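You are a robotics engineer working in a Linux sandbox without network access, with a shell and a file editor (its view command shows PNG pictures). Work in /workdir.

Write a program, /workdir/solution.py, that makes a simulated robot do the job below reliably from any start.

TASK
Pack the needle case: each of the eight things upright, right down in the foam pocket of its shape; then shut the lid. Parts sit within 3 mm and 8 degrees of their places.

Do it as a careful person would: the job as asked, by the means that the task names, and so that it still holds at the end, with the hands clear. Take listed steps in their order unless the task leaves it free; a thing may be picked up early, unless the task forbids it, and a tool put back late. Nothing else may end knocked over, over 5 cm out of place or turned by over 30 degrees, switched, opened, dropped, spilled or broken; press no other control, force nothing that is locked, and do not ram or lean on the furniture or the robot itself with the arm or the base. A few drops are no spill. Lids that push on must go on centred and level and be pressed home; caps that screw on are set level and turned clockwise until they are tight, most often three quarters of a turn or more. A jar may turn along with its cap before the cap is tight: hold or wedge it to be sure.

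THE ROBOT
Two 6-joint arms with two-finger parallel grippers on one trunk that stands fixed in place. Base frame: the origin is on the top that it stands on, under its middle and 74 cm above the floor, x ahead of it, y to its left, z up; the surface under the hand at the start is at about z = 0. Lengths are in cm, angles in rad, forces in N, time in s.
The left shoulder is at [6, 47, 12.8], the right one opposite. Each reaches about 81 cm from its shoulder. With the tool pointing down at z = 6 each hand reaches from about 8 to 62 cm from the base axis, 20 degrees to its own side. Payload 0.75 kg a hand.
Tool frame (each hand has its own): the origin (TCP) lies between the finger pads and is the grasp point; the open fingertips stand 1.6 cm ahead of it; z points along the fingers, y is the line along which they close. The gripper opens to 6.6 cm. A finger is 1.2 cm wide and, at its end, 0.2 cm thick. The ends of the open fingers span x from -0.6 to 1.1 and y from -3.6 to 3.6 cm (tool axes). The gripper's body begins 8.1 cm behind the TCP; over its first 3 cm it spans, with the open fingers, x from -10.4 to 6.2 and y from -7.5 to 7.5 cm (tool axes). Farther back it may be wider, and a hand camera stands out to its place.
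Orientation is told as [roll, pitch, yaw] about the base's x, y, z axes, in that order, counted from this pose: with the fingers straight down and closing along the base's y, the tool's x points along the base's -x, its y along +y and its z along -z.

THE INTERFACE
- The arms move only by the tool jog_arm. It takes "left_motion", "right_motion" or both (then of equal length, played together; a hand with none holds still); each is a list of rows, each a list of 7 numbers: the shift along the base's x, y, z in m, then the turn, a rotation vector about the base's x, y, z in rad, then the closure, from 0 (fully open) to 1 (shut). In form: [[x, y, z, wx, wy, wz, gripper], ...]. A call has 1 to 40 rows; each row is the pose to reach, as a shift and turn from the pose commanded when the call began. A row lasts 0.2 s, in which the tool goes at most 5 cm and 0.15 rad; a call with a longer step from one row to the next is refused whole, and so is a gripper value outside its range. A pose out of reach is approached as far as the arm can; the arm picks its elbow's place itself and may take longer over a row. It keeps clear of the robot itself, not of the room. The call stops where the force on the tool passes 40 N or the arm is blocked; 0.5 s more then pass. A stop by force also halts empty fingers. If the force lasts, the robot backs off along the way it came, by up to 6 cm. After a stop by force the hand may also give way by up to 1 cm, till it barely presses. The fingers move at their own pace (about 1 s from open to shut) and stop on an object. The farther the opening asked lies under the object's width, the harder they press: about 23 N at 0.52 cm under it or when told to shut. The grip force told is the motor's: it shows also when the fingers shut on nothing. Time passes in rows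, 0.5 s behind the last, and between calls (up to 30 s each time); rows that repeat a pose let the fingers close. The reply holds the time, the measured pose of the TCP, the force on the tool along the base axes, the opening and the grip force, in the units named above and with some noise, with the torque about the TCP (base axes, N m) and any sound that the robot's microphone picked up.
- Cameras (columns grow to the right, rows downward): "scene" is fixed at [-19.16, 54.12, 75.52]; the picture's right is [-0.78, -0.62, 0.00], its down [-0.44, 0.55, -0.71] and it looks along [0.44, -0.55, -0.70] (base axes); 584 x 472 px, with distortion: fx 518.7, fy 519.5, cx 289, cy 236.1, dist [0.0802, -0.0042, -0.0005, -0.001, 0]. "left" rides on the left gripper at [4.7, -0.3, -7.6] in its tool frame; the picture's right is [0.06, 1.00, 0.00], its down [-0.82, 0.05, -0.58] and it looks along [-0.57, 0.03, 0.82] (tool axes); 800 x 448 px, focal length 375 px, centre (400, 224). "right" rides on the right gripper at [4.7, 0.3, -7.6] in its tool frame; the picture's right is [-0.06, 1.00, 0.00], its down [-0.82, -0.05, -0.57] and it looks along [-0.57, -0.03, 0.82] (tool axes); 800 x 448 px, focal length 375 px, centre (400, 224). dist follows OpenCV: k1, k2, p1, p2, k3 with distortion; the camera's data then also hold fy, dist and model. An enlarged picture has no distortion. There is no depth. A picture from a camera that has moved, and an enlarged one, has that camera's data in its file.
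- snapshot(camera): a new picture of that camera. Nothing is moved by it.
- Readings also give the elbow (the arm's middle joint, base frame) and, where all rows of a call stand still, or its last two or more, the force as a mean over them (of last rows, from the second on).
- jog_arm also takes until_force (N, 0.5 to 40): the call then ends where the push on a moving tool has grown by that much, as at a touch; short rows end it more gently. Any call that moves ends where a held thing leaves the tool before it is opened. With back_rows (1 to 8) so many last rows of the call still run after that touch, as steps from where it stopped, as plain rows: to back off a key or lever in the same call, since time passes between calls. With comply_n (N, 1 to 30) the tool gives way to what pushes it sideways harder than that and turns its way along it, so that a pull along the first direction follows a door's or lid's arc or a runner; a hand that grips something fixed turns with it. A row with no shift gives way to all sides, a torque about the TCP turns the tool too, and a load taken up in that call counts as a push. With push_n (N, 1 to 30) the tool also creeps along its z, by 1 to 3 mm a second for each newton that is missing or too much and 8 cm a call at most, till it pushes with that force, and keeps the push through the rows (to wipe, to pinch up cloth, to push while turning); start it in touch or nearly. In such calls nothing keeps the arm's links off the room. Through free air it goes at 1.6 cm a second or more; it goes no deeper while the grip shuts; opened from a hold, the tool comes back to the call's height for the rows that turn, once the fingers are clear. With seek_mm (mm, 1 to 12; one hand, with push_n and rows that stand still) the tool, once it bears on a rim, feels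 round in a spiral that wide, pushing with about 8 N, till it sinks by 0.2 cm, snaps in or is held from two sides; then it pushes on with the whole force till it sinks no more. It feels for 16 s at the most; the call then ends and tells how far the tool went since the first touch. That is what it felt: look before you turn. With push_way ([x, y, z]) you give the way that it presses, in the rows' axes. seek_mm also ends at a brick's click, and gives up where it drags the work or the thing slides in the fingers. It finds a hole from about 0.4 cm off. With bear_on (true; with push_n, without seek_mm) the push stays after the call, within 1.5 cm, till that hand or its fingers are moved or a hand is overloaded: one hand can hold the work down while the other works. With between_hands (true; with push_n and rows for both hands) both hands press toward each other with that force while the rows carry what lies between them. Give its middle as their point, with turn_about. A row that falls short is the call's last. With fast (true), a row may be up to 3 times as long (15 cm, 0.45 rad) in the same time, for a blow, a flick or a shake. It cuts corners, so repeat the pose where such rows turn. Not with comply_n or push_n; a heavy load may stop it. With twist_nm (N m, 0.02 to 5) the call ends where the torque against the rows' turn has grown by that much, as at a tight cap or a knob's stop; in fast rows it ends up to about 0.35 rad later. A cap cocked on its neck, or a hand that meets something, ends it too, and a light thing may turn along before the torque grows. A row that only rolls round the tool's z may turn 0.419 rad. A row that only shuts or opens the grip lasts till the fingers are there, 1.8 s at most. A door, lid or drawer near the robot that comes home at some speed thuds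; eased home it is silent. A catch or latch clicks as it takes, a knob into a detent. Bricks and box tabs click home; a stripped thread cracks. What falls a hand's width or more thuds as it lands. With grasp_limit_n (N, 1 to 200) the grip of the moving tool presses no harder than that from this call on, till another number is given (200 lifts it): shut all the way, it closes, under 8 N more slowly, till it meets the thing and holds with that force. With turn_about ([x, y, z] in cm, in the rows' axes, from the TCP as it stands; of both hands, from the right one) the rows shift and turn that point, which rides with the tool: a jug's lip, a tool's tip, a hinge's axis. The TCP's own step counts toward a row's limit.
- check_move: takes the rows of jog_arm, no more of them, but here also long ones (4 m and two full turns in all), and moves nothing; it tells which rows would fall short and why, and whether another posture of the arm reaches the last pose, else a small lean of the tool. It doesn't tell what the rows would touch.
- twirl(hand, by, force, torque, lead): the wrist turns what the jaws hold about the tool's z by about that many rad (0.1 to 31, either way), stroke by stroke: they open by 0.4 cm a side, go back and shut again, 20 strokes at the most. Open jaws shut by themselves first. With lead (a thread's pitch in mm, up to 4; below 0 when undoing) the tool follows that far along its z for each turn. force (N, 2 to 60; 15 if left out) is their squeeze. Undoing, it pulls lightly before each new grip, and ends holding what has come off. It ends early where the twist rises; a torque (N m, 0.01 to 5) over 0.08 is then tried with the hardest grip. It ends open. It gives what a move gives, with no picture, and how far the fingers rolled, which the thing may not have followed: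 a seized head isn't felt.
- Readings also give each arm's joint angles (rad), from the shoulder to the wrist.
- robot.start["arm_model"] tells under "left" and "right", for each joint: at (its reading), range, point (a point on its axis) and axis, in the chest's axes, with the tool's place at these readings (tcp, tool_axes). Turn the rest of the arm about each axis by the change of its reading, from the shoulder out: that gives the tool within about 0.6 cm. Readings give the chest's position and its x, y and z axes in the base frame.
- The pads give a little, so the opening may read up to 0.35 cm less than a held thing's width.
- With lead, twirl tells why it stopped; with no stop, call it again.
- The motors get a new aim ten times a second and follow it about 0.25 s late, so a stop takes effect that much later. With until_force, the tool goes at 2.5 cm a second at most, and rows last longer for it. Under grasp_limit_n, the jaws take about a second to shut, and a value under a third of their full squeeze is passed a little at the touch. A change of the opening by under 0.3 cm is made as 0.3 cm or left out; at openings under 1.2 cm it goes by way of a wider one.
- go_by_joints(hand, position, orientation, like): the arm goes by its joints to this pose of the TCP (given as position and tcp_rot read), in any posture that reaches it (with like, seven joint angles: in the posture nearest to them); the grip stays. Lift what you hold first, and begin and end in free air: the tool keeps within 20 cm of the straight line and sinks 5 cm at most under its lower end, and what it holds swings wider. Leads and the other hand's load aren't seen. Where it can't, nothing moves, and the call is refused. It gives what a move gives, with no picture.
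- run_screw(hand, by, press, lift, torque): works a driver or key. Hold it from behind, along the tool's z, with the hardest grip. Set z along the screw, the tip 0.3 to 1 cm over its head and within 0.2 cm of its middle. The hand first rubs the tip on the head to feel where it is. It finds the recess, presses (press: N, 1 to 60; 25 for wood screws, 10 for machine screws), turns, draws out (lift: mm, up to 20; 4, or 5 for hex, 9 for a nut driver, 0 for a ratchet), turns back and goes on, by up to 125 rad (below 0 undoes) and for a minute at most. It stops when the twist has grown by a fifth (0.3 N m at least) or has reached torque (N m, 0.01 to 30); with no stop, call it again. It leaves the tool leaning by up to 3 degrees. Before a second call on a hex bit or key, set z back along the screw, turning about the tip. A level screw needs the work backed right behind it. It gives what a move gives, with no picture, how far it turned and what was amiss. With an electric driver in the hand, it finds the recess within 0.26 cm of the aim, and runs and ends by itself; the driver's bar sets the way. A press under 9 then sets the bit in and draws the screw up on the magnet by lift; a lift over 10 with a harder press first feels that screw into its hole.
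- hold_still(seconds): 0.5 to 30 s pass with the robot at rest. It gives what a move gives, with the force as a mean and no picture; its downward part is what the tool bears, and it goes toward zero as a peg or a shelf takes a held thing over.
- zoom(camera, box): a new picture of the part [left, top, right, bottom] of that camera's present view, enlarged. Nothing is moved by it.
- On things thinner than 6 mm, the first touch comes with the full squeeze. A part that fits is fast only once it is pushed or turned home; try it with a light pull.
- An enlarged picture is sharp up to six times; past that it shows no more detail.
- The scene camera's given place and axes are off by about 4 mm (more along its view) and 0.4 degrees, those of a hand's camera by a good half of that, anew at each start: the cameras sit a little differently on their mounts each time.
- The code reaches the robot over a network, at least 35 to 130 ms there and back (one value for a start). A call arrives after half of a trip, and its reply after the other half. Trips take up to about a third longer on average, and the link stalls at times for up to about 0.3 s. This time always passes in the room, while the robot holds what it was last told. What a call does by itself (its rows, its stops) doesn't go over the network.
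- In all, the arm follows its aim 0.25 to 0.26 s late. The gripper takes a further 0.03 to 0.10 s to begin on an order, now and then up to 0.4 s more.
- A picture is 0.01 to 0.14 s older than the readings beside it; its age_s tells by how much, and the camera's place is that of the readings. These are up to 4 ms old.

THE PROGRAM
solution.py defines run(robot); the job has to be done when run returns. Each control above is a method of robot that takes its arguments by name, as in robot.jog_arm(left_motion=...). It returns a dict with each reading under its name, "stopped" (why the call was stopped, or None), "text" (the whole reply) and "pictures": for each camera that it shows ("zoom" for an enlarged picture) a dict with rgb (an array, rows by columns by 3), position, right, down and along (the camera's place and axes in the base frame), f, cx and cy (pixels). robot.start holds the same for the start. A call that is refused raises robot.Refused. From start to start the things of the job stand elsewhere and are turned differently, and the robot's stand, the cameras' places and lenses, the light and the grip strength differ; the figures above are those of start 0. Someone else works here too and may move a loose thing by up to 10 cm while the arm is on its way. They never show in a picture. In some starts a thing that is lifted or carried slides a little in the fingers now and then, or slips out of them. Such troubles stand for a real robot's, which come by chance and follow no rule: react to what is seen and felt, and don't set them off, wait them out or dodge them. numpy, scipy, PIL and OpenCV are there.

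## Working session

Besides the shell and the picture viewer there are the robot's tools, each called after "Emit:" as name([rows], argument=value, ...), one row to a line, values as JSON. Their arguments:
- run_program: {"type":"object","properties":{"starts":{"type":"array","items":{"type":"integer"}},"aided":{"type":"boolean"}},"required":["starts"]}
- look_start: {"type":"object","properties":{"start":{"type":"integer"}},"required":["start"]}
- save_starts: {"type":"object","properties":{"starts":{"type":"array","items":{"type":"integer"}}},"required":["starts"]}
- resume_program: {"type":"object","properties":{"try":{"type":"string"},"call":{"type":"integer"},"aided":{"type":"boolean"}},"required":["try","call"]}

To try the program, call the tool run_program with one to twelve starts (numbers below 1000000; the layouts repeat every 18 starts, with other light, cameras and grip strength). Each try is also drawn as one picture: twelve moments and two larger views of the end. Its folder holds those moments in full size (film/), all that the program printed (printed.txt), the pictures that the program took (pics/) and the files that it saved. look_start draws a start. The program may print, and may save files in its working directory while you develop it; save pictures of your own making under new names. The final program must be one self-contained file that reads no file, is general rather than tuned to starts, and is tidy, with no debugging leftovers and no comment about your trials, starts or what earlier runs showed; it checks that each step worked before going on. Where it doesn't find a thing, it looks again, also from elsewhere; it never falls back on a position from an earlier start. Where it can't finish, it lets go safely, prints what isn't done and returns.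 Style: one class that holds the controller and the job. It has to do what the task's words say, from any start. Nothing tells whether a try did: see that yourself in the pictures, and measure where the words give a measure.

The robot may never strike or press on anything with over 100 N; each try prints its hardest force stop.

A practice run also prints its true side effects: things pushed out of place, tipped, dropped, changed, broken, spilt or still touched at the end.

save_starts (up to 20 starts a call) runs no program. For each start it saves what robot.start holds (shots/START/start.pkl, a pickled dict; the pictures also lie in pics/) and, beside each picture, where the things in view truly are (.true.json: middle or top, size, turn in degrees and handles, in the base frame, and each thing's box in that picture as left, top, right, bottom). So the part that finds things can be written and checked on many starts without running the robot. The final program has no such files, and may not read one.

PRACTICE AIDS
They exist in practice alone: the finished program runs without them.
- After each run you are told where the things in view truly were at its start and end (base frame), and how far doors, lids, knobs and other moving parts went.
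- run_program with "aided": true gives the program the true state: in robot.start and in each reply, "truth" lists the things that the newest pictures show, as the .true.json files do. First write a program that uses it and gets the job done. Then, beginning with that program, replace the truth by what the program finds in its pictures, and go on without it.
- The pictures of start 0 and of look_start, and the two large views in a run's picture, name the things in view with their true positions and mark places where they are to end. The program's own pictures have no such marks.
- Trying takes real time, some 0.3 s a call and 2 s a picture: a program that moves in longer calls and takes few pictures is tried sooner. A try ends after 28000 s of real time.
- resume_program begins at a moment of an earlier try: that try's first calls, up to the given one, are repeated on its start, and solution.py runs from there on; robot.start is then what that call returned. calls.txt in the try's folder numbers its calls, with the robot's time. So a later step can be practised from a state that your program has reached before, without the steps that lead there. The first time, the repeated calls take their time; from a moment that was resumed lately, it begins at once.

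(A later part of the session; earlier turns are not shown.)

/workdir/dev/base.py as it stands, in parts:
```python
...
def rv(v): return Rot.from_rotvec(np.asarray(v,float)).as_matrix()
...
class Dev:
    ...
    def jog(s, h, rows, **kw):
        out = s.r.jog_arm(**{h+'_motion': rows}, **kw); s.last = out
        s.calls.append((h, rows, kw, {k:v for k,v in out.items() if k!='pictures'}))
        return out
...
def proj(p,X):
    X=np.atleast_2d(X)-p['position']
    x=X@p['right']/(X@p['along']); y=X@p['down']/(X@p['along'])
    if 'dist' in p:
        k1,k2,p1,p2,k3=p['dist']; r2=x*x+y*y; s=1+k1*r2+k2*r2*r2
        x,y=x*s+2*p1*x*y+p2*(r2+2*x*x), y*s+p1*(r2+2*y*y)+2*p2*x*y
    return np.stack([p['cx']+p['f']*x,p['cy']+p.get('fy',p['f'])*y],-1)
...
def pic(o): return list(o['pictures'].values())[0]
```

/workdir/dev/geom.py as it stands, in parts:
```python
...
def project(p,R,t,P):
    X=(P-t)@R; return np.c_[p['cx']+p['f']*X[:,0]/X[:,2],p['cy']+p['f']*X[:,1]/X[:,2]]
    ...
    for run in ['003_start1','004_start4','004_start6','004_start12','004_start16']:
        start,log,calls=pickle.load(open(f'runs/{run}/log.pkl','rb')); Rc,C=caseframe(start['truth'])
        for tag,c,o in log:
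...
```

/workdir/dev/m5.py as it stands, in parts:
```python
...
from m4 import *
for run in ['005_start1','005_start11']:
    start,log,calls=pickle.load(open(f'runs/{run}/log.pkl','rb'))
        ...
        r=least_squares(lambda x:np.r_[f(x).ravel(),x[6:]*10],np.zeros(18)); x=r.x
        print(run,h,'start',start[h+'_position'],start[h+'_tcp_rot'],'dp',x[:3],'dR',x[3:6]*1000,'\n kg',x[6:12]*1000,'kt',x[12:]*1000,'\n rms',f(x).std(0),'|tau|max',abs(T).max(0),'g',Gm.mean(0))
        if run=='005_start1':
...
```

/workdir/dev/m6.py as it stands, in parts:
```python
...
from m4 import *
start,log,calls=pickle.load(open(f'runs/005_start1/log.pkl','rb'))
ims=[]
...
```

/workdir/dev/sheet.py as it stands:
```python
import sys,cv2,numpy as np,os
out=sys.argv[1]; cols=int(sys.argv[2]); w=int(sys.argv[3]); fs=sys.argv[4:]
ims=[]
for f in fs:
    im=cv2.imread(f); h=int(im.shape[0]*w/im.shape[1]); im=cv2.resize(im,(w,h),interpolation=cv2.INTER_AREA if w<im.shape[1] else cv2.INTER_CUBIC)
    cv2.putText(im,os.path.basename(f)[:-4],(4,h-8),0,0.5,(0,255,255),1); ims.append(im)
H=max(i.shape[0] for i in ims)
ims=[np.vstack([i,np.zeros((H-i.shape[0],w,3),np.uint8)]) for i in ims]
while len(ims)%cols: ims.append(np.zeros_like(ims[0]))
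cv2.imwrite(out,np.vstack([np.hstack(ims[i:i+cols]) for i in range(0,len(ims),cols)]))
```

View /workdir/v/a.png

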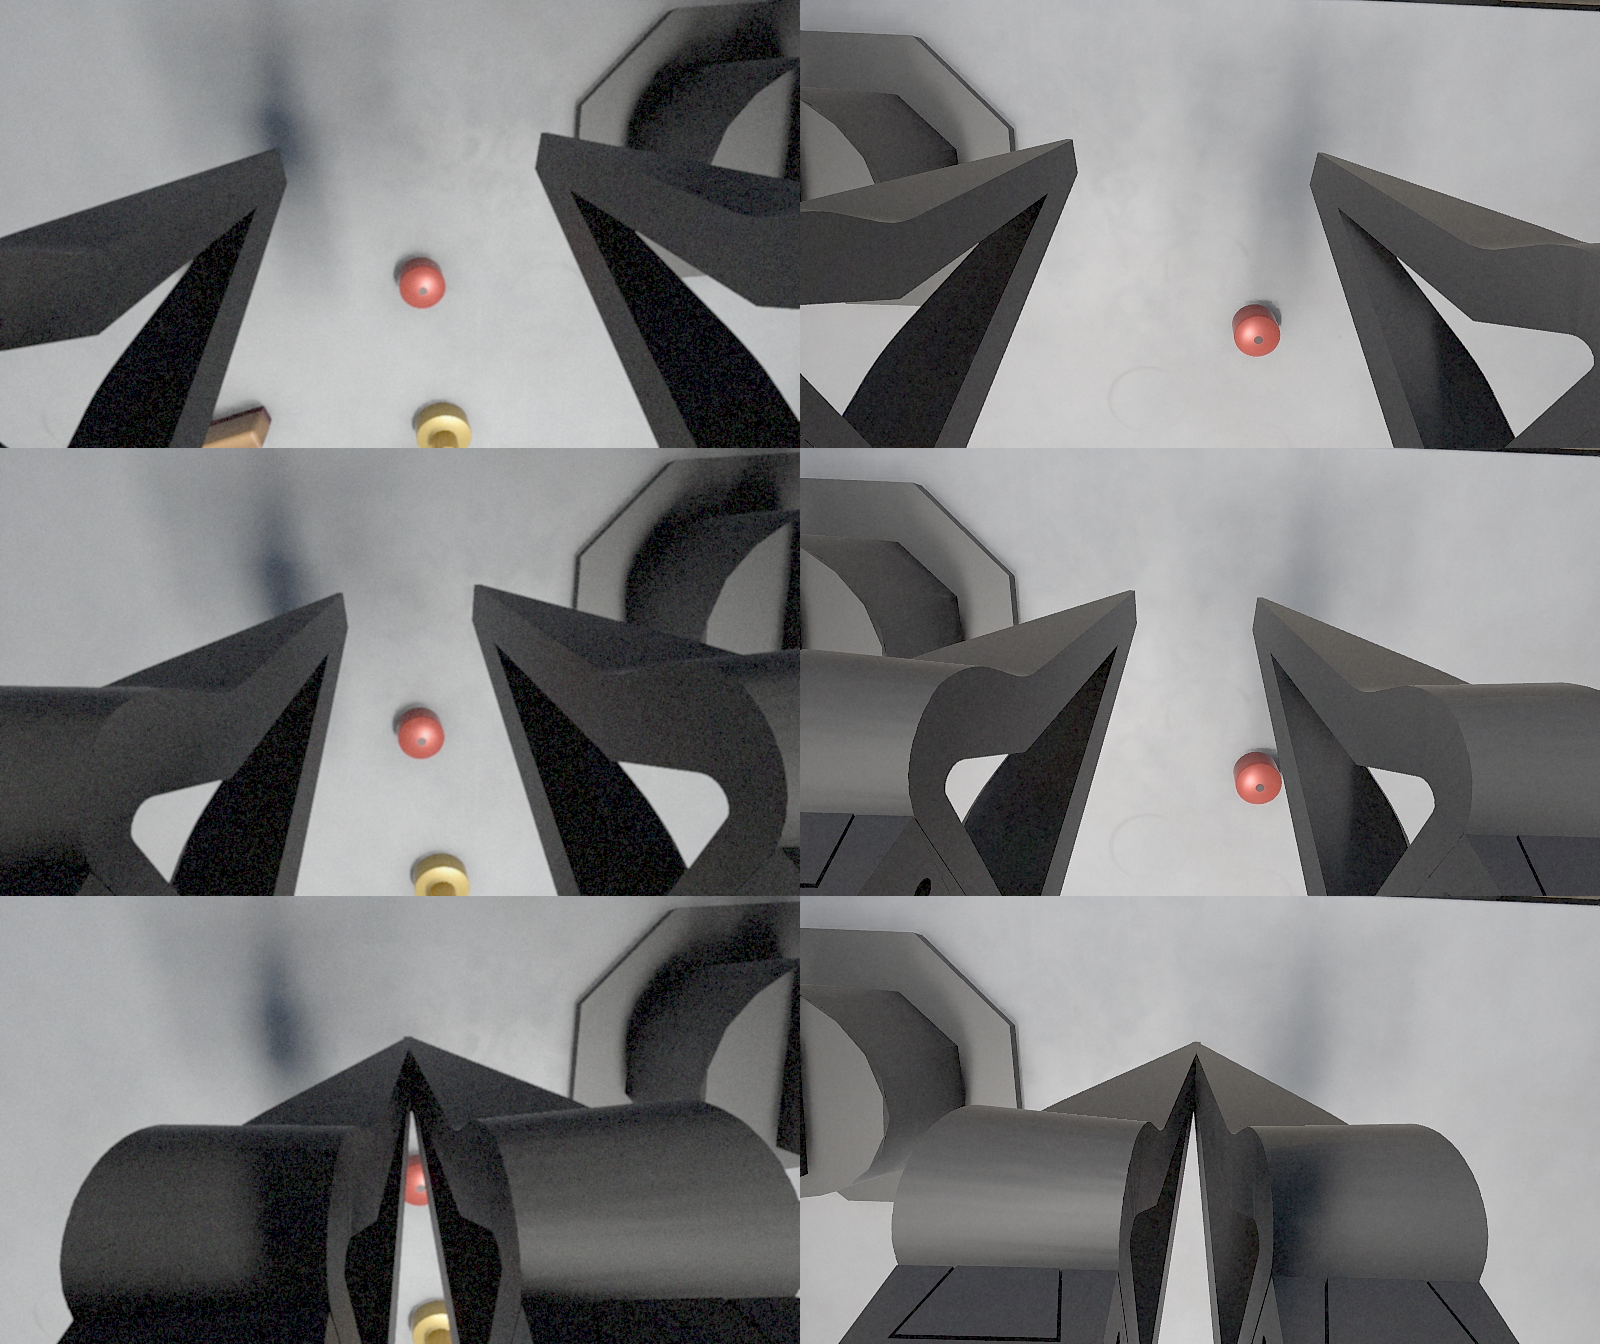

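```bash
cd /workdir; cat > dev/m7.py <<'EOF'
import sys; sys.path.insert(0,'dev')
from kin import *
ims=[]
for s in range(18):
    p=pickle.load(open(f'shots/{s}/start.pkl','rb'))['pictures']['scene']
    X,Y=np.meshgrid(np.arange(100,-30,-.5),np.arange(90,-90,-.5),indexing='ij')
    uv=proj(p,np.c_[X.ravel(),Y.ravel(),np.zeros(X.size)]).astype(np.float32).reshape(*X.shape,2)
    im=cv2.remap(p['rgb'][:,:,::-1],uv[...,0],uv[...,1],cv2.INTER_LINEAR); im=(255*(im/255.)**.7).astype(np.uint8)
    for x in (0,70,80): cv2.line(im,(0,(100-x)*2),(359,(100-x)*2),(0,255,255),1)
    for y in (0,-70,70): cv2.line(im,((90-y)*2,0),((90-y)*2,259),(0,255,255),1)
    cv2.putText(im,str(s),(5,18),0,.6,(0,0,255),2); ims.append(im)
ims+=[ims[0]*0]*2
cv2.imwrite('v/a.png',np.vstack([np.hstack(ims[i:i+5]) for i in range(0,20,5)]))
# mast by triangulation
def P(s): return pickle.load(open(f'shots/{s}/start.pkl','rb'))['pictures']['scene']
def tri(obs):
    A=np.zeros((3,3));b=np.zeros(3)
    for s,u,v in obs:
        p=P(s); r=ray(p,u,v); r/=np.linalg.norm(r); M=np.eye(3)-np.outer(r,r); A+=M;b+=M@p['position']
    return np.linalg.solve(A,b)
print('foot top',tri([(8,1550-1168,222),(3,387,790-472),(16,779-584,652-472),(14,1605-1168,188),(11,1378-1168,750-472)]))
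print('knee',tri([(8,1637-1168,70),(3,486,577-472),(9,503,530-472),(11,1205-1168,565-472)]))
print('base',tri([(8,1548-1168,240),(3,374,822-472),(16,785-584,675-472),(14,1599-1168,218),(11,1384-1168,780-472)]))
EOF
python3 dev/m7.py
```

```text
foot top [-0.39 -0.63 10.86]
knee [-15.82  -0.02  56.59]
base [-0.19 -0.68  2.77]
```

View /workdir/v/a.png

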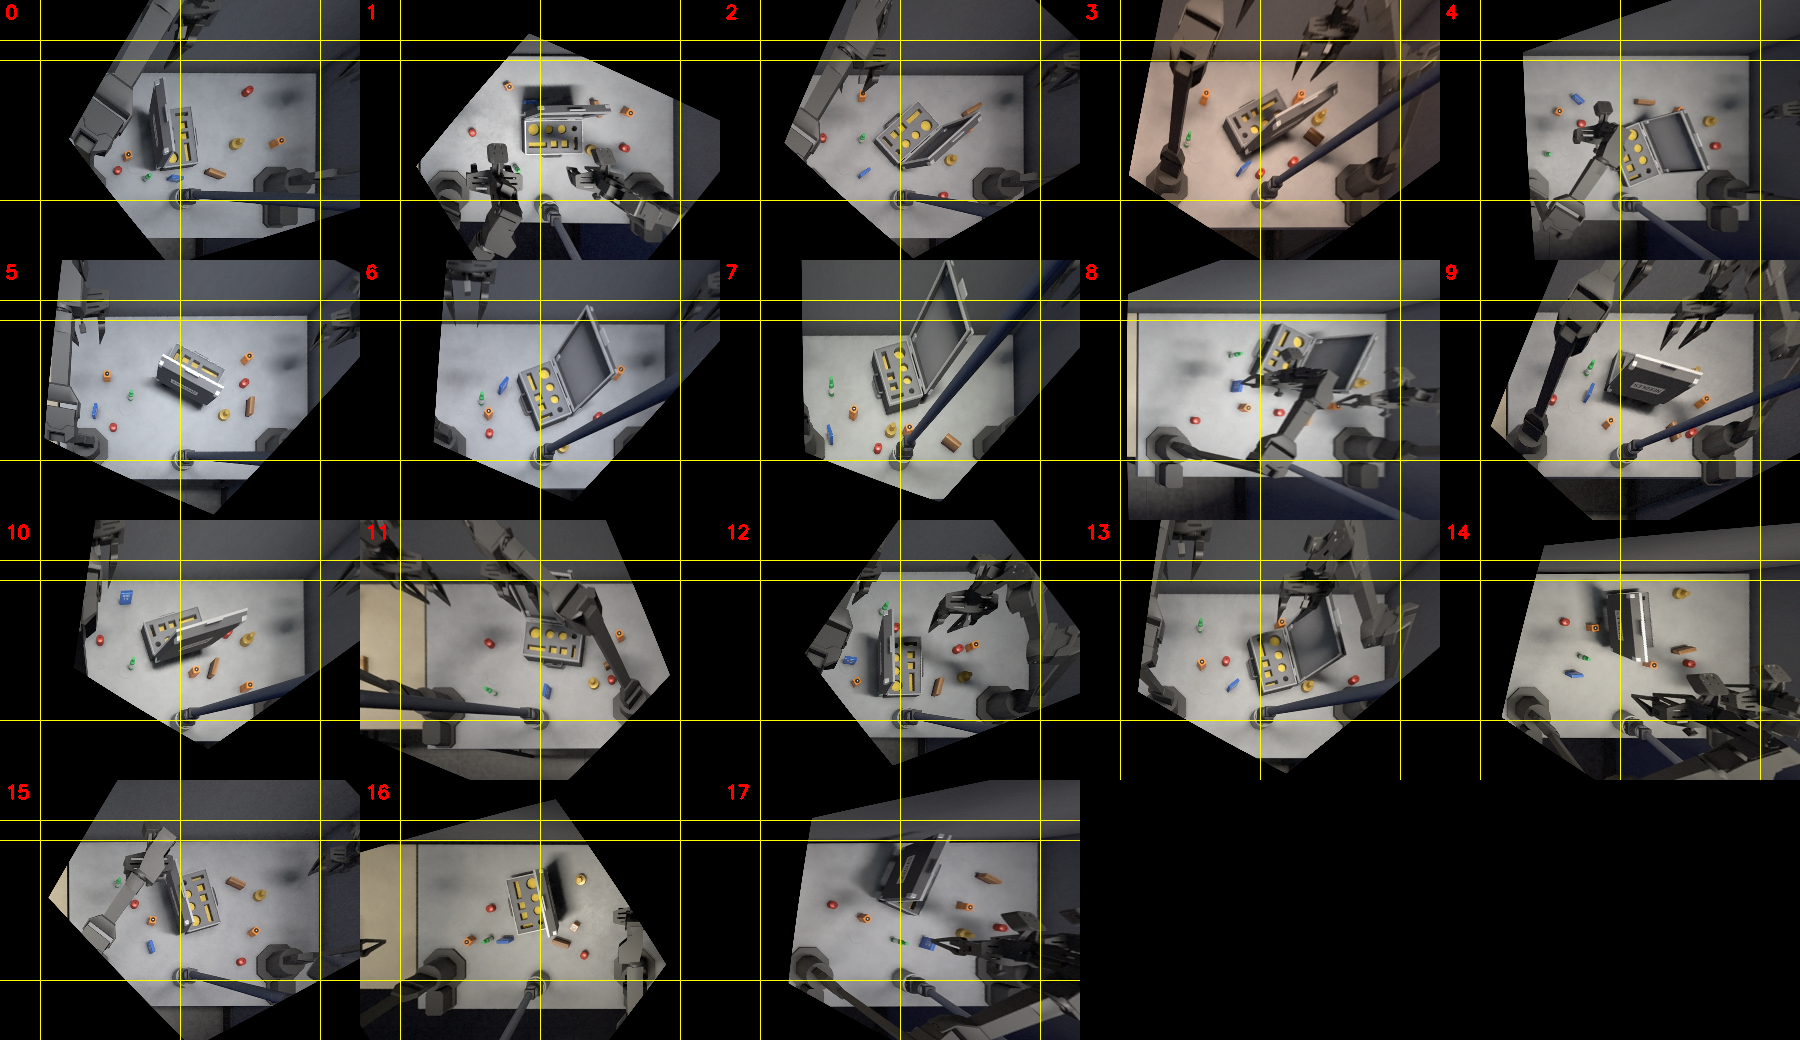

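```bash
cd /workdir
cat > dev/m8.py <<'EOF'
import sys; sys.path.insert(0,'dev')
from kin import *
RM={'right':np.array([[-0.0594,-0.8166,-0.5741],[0.9982,-0.0488,-0.0343],[0,-0.5751,0.8181]]),'left':np.array([[0.0594,-0.8166,-0.5741],[0.9982,0.0488,0.0343],[0,-0.5751,0.8181]])}
TM={'right':np.array([4.73,.27,-7.56]),'left':np.array([4.73,-.27,-7.56])}
CAL={('005_start1','right'):[-4.5e-3,.6e-3,.2e-3,-.14,-.3,.21],('005_start1','left'):[-.15e-3,-1.5e-3,0,.24,.11,-.27],('005_start11','right'):[-3.6e-3,-2.2e-3,1e-3,-.42,-.27,.32],('005_start11','left'):[2.5e-3,-1e-3,.6e-3,-.05,0,.19]}
V=[]
for run in ['005_start1','005_start11']:
    start,log,calls=pickle.load(open(f'runs/{run}/log.pkl','rb'))
    for (tag,g),h,o in log:
        if tag=='gap' and g<1: V.append((run,h,[6.6,5.0,3.3,1.6][int(g*4)],pic(o),cv2.GaussianBlur(pic(o)['rgb'].astype(np.float32).mean(2),(0,0),.7)))
# A tip outer-near, A2 tip inner-near, B tip inner-far, C far inner edge, D outer edge, E bulge
X0=np.array([[.6,.12,1.6],[.6,0,1.6],[-.55,0,1.55],[-1.8,.2,-2.],[1.6,1.3,-2.]])
keys=list(CAL)
def pts(X):
    s=np.linspace(.1,.95,16)[:,None]; A,A2,B,C,D=X
    return np.vstack([A+(D-A)*s*.85,B+(A2-B)*s[2:-2:2],B+(C-B)*s]),np.vstack([np.tile(D-A,(16,1)),np.tile(A2-B,(6,1)),np.tile(C-B,(16,1))]),np.vstack([np.tile([1,0,.3],(16,1)),np.tile([0,-1,0],(6,1)),np.tile([0,-1,0],(16,1))])
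def both(X,gap):
    P,T,N=pts(X); m=np.array([1,-1,1]); P=P+[0,gap/2,0]
    return np.vstack([P,P*m]),np.vstack([T,T*m]),np.vstack([N,N*m])
def cam(v,c): return rv(c[:3])@RM[v[1]],TM[v[1]]+c[3:]
C0=np.array([CAL[k] for k in keys]); X=X0.copy(); Cc=C0.copy()
for rad in (25,18,12,8,5,3,3):
    S=[]
    for v in V:
        P,T,N=both(X,v[2]); R,t=cam(v,Cc[keys.index(v[:2])]); uv=project(v[3],R,t,P); tu=project(v[3],R,t,P+.001*T)-uv; tu/=np.linalg.norm(tu,axis=1)[:,None]; n=np.c_[-tu[:,1],tu[:,0]]
        n*=np.sign(((project(v[3],R,t,P+.001*N)-uv)*n).sum(1))[:,None]; s=np.arange(-rad,rad+.1,.25); q=(uv[:,None]+s[None,:,None]*n[:,None]-.5).astype(np.float32)
        pr=cv2.remap(v[4],q[...,0],q[...,1],cv2.INTER_LINEAR,borderMode=cv2.BORDER_REPLICATE); g=pr[:,4:]-pr[:,:-4]; j=g.argmax(1); ok=g.max(1)>12
        S.append((ok,uv+s[2:-2][j][:,None]*n,n))
    def f(x):
        X=x[:15].reshape(5,3); Cc=x[15:].reshape(-1,6); out=[]
        for v,(ok,q,n) in zip(V,S): out.append((((project(v[3],*cam(v,Cc[keys.index(v[:2])]),both(X,v[2])[0])-q)*n).sum(1))[ok])
        return np.r_[np.concatenate(out),(X-X0).ravel()*1.,((Cc-C0)/[.003,.003,.006,.04,.04,.04]).ravel(),(X[3,2]+2)*30,(X[4,2]+2)*30,(X[0]-X[1])[[0,2]]*30,(X[1,2]-X[2,2])*10]
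    r=least_squares(f,np.r_[X.ravel(),Cc.ravel()],loss='soft_l1',f_scale=rad/5,x_scale='jac'); X=r.x[:15].reshape(5,3); Cc=r.x[15:].reshape(-1,6); print(np.median(abs(r.fun)))
np.set_printoptions(precision=3); print(X); print(Cc-C0)
ims=[]
for v in (V[0],V[2],V[5],V[7]):
    im=(255*(v[3]['rgb'][:,:,::-1]/255.)**.5).astype(np.uint8); R,t=cam(v,Cc[keys.index(v[:2])])
    for u in project(v[3],R,t,both(X,v[2])[0]): cv2.circle(im,(int(u[0]),int(u[1])),1,(0,0,255),-1)
    for sg in (1,-1):
        H=np.array([X[0],X[1],X[2],X[3]+(X[3]-X[2])*.8,X[4]+(X[4]-X[0])*.8])+[0,v[2]/2,0]; H2=np.array([[x,y,z] for x,z in((2.85,-4.3),(3.0,-5.3),(-1,-4.5),(1,-6)) for y in (.5,2.4)])+[0,v[2]/2,0]
        for hh in (H,H2): cv2.polylines(im,[cv2.convexHull(project(v[3],R,t,hh*[1,sg,1]).astype(np.int32))],True,(0,255,0))
    ims.append(im)
cv2.imwrite('v/a.png',np.vstack([np.hstack(ims[:2]),np.hstack(ims[2:])]))
EOF
python3 dev/m8.py
```

```text
0.2503364813561426
0.21217488329568518
0.22896593462125392
0.23351833871936445
0.22276199586745216
0.22788786252740514
0.23332919681667985
[[ 0.87   0.178  1.579]
 [ 0.869  0.001  1.579]
 [-0.125 -0.001  1.605]
 [-1.427  0.364 -2.   ]
 [ 1.579  1.784 -2.   ]]
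[[ 0.002 -0.     0.001 -0.015  0.039  0.048]
 [-0.002  0.     0.003  0.004 -0.    -0.045]
 [ 0.001 -0.     0.001 -0.011  0.038 -0.049]
 [-0.     0.    -0.003  0.024 -0.023  0.043]]
```

View /workdir/v/a.png

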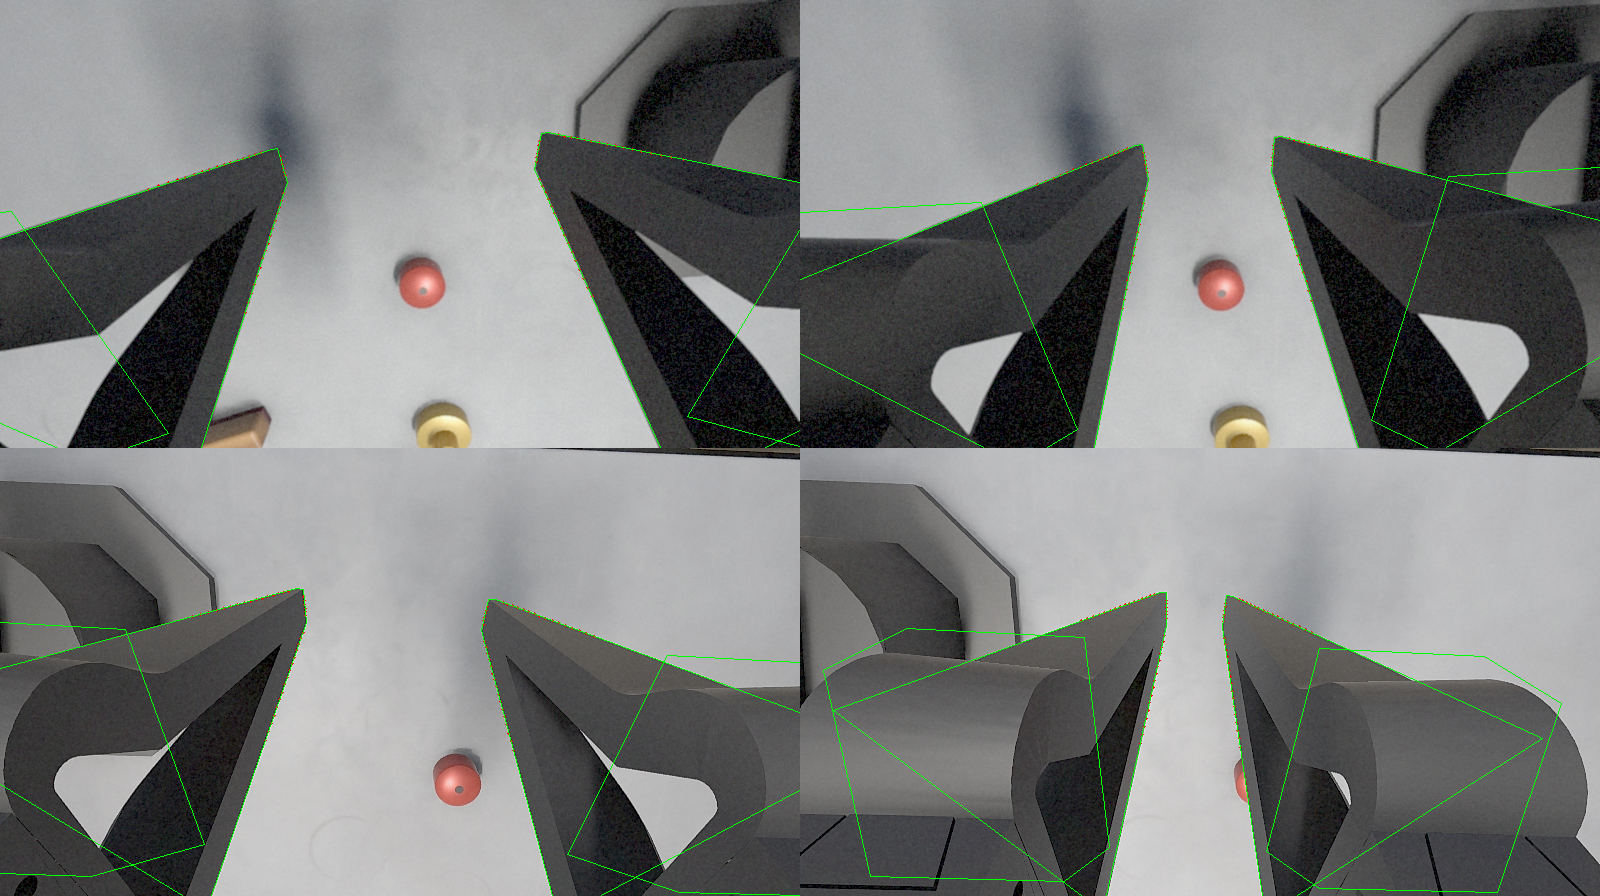

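```bash
cd /workdir
mkdir -p src; cat > src/00_head.py <<'EOF'
"""Packs the needle case and shuts its lid.

Lengths are in cm, angles in rad, and poses are 4 x 4 matrices in the base frame. The arms read their
poses wrongly by some degrees, so the case, whose shape is known, serves to calibrate the arms and the
cameras. Each thing is then measured on the table, in the fingers and in its pocket.
"""
from types import SimpleNamespace as Record

import cv2
import numpy as np
from scipy.spatial.transform import Rotation

X, Y, Z = 0, 1, 2


def shift(x=0.0, y=0.0, z=0.0):
    """A translation; arrays give a stack of them."""
    offset = np.stack(np.broadcast_arrays(x, y, z), -1)
    pose = np.tile(np.eye(4), offset.shape[:-1] + (1, 1))
    pose[..., :3, 3] = offset
    return pose


def turn(axis, angle):
    """A rotation about a coordinate axis; an array gives a stack of them."""
    pose = np.tile(np.eye(4), np.shape(angle) + (1, 1))
    i, j = (axis + 1) % 3, (axis + 2) % 3
    pose[..., i, i] = pose[..., j, j] = np.cos(angle)
    pose[..., j, i] = np.sin(angle)
    pose[..., i, j] = -np.sin(angle)
    return pose


def nudge(step):
    """The pose of a shift and a rotation vector, given as six numbers."""
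    step = np.asarray(step, float)
    pose = shift(step[..., 0], step[..., 1], step[..., 2])
    pose[..., :3, :3] = Rotation.from_rotvec(step[..., 3:]).as_matrix()
    return pose


def between(start, end):
    """The six numbers of the nudge that leads from start to end, in the axes of start."""
    pose = inverse(start) @ end
    return np.concatenate([pose[..., :3, 3], Rotation.from_matrix(pose[..., :3, :3]).as_rotvec()], -1)


def inverse(pose):
    return np.linalg.inv(pose)


def carry(pose, points):
    """Points (n x 3) taken through a pose or a stack of poses."""
    return np.atleast_2d(points) @ np.swapaxes(pose[..., :3, :3], -1, -2) + pose[..., None, :3, 3]


def length(vectors):
    return np.linalg.norm(vectors, axis=-1)


def corners(half, middle=(0.0, 0.0, 0.0)):
    return np.array([[x, y, z] for x in (-1, 1) for y in (-1, 1) for z in (-1, 1)]) * half + middle


def lathe(*profile):
    """Points on a turned shape, from (radius, height) pairs."""
    angles = np.linspace(0, 2 * np.pi, 40, endpoint=False)
    return np.vstack([np.c_[r * np.cos(angles), r * np.sin(angles), np.full(40, z)] for r, z in profile])


def block(half_x, half_y, low, high, fillet):
    """Points on a box with rounded edges."""
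    ways = np.array([[x, y, z] for x in range(3) for y in range(3) for z in range(3) if max(x, y, z) == 2], float)
    corner = np.array([half_x, half_y, (high - low) / 2]) - fillet + fillet * ways / length(ways)[:, None]
    return np.vstack([corner * signs for signs in corners(1.0)]) + [0, 0, (low + high) / 2]


# Colours: lowest and highest hue in degrees, and least saturation.
COLOURS = {'red': (-16, 11, 0.42), 'maroon': (-40, 9, 0.3), 'orange': (12, 36, 0.38), 'wood': (11, 37, 0.33),
           'brass': (33, 58, 0.38), 'yellow': (38, 62, 0.42), 'green': (105, 165, 0.33), 'blue': (-158, -125, 0.45)}

# Things stand on the origin of their frame, with their length along x. They are stacks of convex slabs,
# from the bottom up. They look the same in `turns` turns about z, and are pinched across y, where they
# are `width` wide, at the height `pinch` and up to `slide` from their middle.
KINDS = {
    'record weight': Record(
        half=(2.6, 2.6, 1.95), turns=0, colour='brass', width=2.3, pinch=2.7, slide=0.0,
        slabs=[(lathe((2.5, 0), (2.6, 0.1), (2.6, 1.8), (2.5, 1.9)), 'brass'),
               (lathe((1.15, 1.9), (1.15, 3.8), (1.05, 3.9)), 'brass')]),
    'record centre': Record(
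        half=(1.9, 1.9, 1.3), turns=0, colour='red', width=3.8, pinch=1.45, slide=0.0,
        slabs=[(lathe((1.85, 0), (1.9, 0.05), (1.9, 2.0), (1.6, 2.25), (1.0, 2.5), (0.35, 2.6)), 'red'),
               (lathe((0.35, 2.6), (0.35, 2.61)), None)]),
    'stylus cleaner bottle': Record(
        half=(1.2, 1.2, 2.8), turns=0, colour='green', width=1.7, pinch=4.75, slide=0.0,
        slabs=[(lathe((1.1, 0), (1.2, 0.1), (1.2, 1.0)), 'green'),
               (lathe((1.21, 1.0), (1.21, 2.9)), None),
               (lathe((1.2, 2.9), (1.2, 3.7), (0.85, 4.1)), 'green'),
               (lathe((0.85, 4.1), (0.85, 5.5), (0.75, 5.6)), 'green')]),
    'record brush': Record(
        half=(4.2, 1.1, 1.7), turns=2, colour='wood', width=2.2, pinch=2.25, slide=2.4,
        slabs=[(block(4.1, 1.0, 0, 0.8, 0.1), 'maroon'), (block(4.2, 1.1, 0.8, 3.4, 0.35), 'wood')]),
    'stylus box': Record(
        half=(1.6, 1.6, 1.7), turns=4, colour='orange', width=3.2, pinch=2.25, slide=0.0,
        slabs=[(block(1.6, 1.6, 0, 3.4, 0.12), 'orange'), (lathe((1.1, 3.4), (1.1, 3.41)), None)]),
    'music drive': Record(
        half=(2.9, 0.8, 2.2), turns=2, colour='blue', width=1.6, pinch=3.25, slide=1.4,
        slabs=[(block(2.9, 0.8, 0, 4.4, 0.25), 'blue')]),
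}

EOF
cat > dev/shape.py <<'EOF'
import sys; sys.path.insert(0,'dev')
from base import *
exec(open('src/00_head.py').read())
from scipy.optimize import least_squares
SH={'record weight':([1.9,1.15,.1,.1],lambda h,r,f,g:[(lathe((2.6-f,0),(2.6,f),(2.6,h-f),(2.6-f,h)),1),(lathe((r,h),(r,3.9-g),(r-g,3.9)),1)]),
'record centre':([2.0,2.25,2.5,.35,2.6],lambda a,b,c,r,e:[(lathe((1.85,0),(1.9,.05),(1.9,a),(1.6,b),(1.0,c),(r,e)),1),(lathe((r,e),(r,e+.01)),0)]),
'stylus cleaner bottle':([1.0,2.9,3.7,4.1,.85],lambda a,b,c,d,r:[(lathe((1.1,0),(1.2,.1),(1.2,a)),1),(lathe((1.21,a),(1.21,b)),0),(lathe((1.2,b),(1.2,c),(r,d)),1),(lathe((r,d),(r,5.5),(r-.1,5.6)),1)]),
'record brush':([4.1,1.0,.8,.35,.8],lambda a,b,h,f,h2:[(block(a,b,0,h,.1),2),(block(4.2,1.1,h2,3.4,f),1)]),
'stylus box':([.12,1.1],lambda f,r:[(block(1.6,1.6,0,3.4,f),1),(lathe((r,3.4),(r,3.41)),0)]),
'music drive':([.25],lambda f:[(block(2.9,.8,0,4.4,f),1)])}
def pr(p,T,P): return proj(p,carry(T,P))
tiles=[]
for name,(x0,fn) in SH.items():
    V=[]
    for s in [4,6,14,3]:
        start,log,calls=pickle.load(open(f'runs/004_start{s}/log.pkl','rb')); tr=[t for t in start['truth'] if t['name']==name]
        for t,o in zip(tr,[o for tag,c,o in log if tag==name]):
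            p=pic(o); T=shift(*t['centre'][:2])@turn(Z,np.radians(t['yaw']+(90 if 'drive' in name else 0)))
            im=cv2.GaussianBlur(p['rgb'].astype(np.float32),(0,0),.7); wb=np.median(im.reshape(-1,3),0); im*=wb.mean()/wb
            hsv=cv2.cvtColor(im/255,cv2.COLOR_RGB2HSV); lo,hi,sm=COLOURS[KINDS[name].colour]; hh=(hsv[...,0]-lo+360)%360; m=((hh<hi-lo)&(hsv[...,1]>sm)).astype(np.uint8)
            M=np.zeros_like(m)
            for P,c in fn(*x0): cv2.fillConvexPoly(M,cv2.convexHull(pr(p,T,P).astype(np.int32)),int(c==1))
            sc=cv2.matchTemplate(cv2.copyMakeBorder(m.astype(np.float32)*2-1,80,80,80,80,cv2.BORDER_CONSTANT,value=-1),M.astype(np.float32),cv2.TM_CCORR); _,v,_,l=cv2.minMaxLoc(sc)
            if v/M.sum()<.72: continue
            p=dict(p); p['cx']+=l[0]-80; p['cy']+=l[1]-80; V.append([p,T,im,np.zeros(3)])
    x=np.array(x0,float)
    def P2(v,y,P): return pr(v[0],v[1]@turn(Z,y[2]),P)+y[:2]
    for rad in (6,4,3,3,2):
        S=[]
        for v in V:
            sl=fn(*x); lab=np.full(v[2].shape[:2],-1,np.int16); H=[]
            for i,(P,c) in enumerate(sl):
                uv=P2(v,v[3],P); idx=cv2.convexHull(uv.astype(np.float32),returnPoints=False).ravel(); H.append((idx,uv[idx])); cv2.fillConvexPoly(lab,((uv[idx]-.5)*16).astype(np.int32),i,shift=4)
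            E=[]
            for i,(idx,uv) in enumerate(H):
                d=np.roll(uv,-1,0)-uv; L=length(d); cum=np.r_[0,np.cumsum(L)]; s=np.arange(0,cum[-1],4.); k=np.searchsorted(cum,s,'right')-1; f=(s-cum[k])/L[k]
                u=uv[k]+f[:,None]*d[k]; n=np.c_[d[k,1],-d[k,0]]/L[k,None]; at=lambda w:lab[w[:,1].astype(int),w[:,0].astype(int)]
                a,b=at(u-2*n),at(u+2*n); col=np.array([c for _,c in sl]+[0]); ok=(a==i)&(b<i)&(col[a]!=col[b])
                ss=np.arange(-rad-1,rad+1.1,.25); q=(u[:,None]+ss[None,:,None]*n[:,None]-.5).astype(np.float32); pf=cv2.remap(v[2],q[...,0],q[...,1],cv2.INTER_LINEAR); g=length(pf[:,4:]-pf[:,:-4]); j=g.argmax(1); ok&=g.max(1)>8
                E.append((idx[k][ok],np.roll(idx,-1)[k][ok],f[ok,None],(u+ss[2:-2][j,None]*n)[ok],n[ok]))
            S.append(E)
        def res(z):
            sl=fn(*z[:len(x)]); out=[(z[:len(x)]-x0)*2]
            for v,E,y in zip(V,S,z[len(x):].reshape(-1,3)):
                out.append(y[2:]*30)
                for (P,c),(a,b,f,q,n) in zip(sl,E):
                    if len(a): out.append(((P2(v,y,P[a]*(1-f)+P[b]*f)-q)*n).sum(1))
            return np.concatenate(out)
        r=least_squares(res,np.r_[x,np.ravel([v[3] for v in V])],loss='cauchy',f_scale=.7); x=r.x[:len(x)]
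        for v,y in zip(V,r.x[len(x):].reshape(-1,3)): v[3]=y
    print(name,len(V),x,np.median(abs(r.fun)))
    v=max(V,key=lambda v:v[0]['f']/length(v[0]['position']-v[1][:3,3])); im=cv2.resize(v[0]['rgb'][:,:,::-1],None,fx=2,fy=2,interpolation=cv2.INTER_CUBIC)
    for P,c in fn(*x): cv2.polylines(im,[cv2.convexHull((P2(v,v[3],P)*2).astype(np.int32))],True,(255,255,0))
    c=(P2(v,v[3],[[0,0,KINDS[name].half[2]]])[0]*2).astype(int); tiles.append(cv2.getRectSubPix(im,(500,500),(int(c[0]),int(c[1]))))
cv2.imwrite('v/a.png',np.vstack([np.hstack(tiles[:3]),np.hstack(tiles[3:])]))
EOF
python3 dev/shape.py
```

```text
record weight 3 [1.79 1.21 0.01 0.09] 0.28536087766491114
record centre 5 [2.09 2.37 2.5  0.36 2.63] 0.3103052830343591
stylus cleaner bottle 2 [1.15 2.95 3.72 4.1  0.81] 0.306149598251655
record brush 2 [4.07 0.97 0.89 0.4  0.77] 0.23494796828057157
stylus box 2 [0.16 1.09] 0.2413488147095525
music drive 0 [0.25] 0.0Traceback (most recent call last):
  File "/workdir/dev/shape.py", line 52, in <module>
    v=max(V,key=lambda v:v[0]['f']/length(v[0]['position']-v[1][:3,3])); im=cv2.resize(v[0]['rgb'][:,:,::-1],None,fx=2,fy=2,interpolation=cv2.INTER_CUBIC)
ValueError: max() iterable argument is empty
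```

View /workdir/v/a.png

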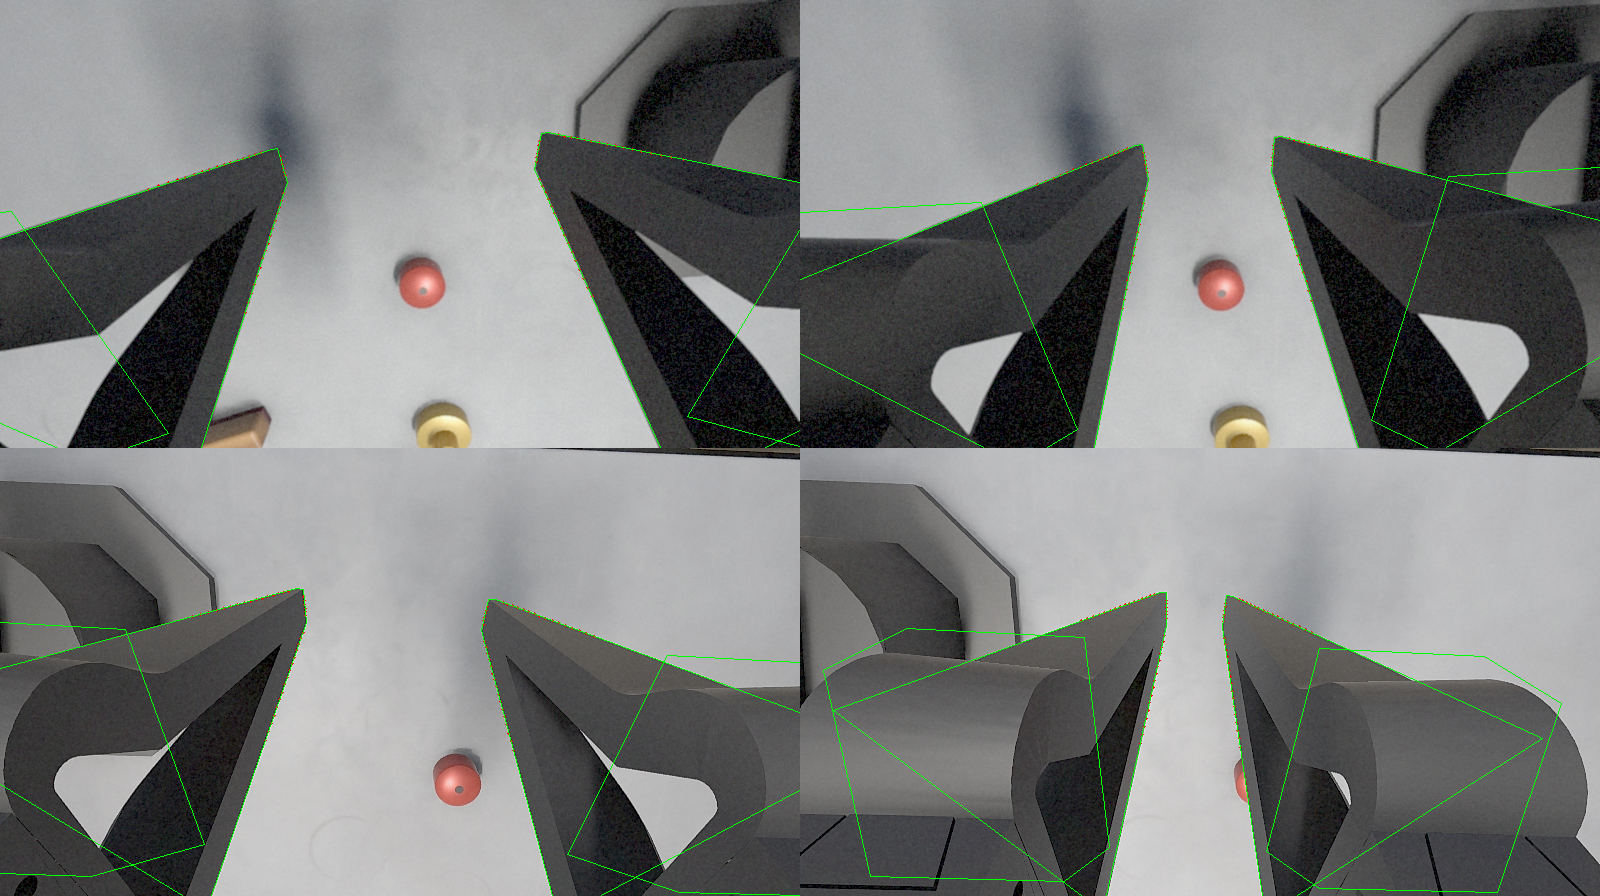

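```bash
cd /workdir; sed -i "s/(-158, -125, 0.45)/(-160, -122, 0.3)/" src/00_head.py; sed -i 's/v\/M.sum()<.72/v\/M.sum()<.55/' dev/shape.py; python3 dev/shape.py && python3 -c "
import cv2; im=cv2.imread('/workdir/v/a.png'); cv2.imwrite('/workdir/v/a.png',cv2.resize(im,None,fx=.8,fy=.8,interpolation=cv2.INTER_AREA))"
```

```text
record weight 3 [1.79 1.21 0.01 0.09] 0.28536087766491114
record centre 7 [2.08 2.35 2.5  0.36 2.63] 0.2671493188151035
stylus cleaner bottle 2 [1.15 2.95 3.72 4.1  0.81] 0.306149598251655
record brush 2 [4.07 0.97 0.89 0.4  0.77] 0.23494796828057157
stylus box 3 [0.16 1.08] 0.23995116858583024
music drive 3 [0.24] 0.4803882677163136
```

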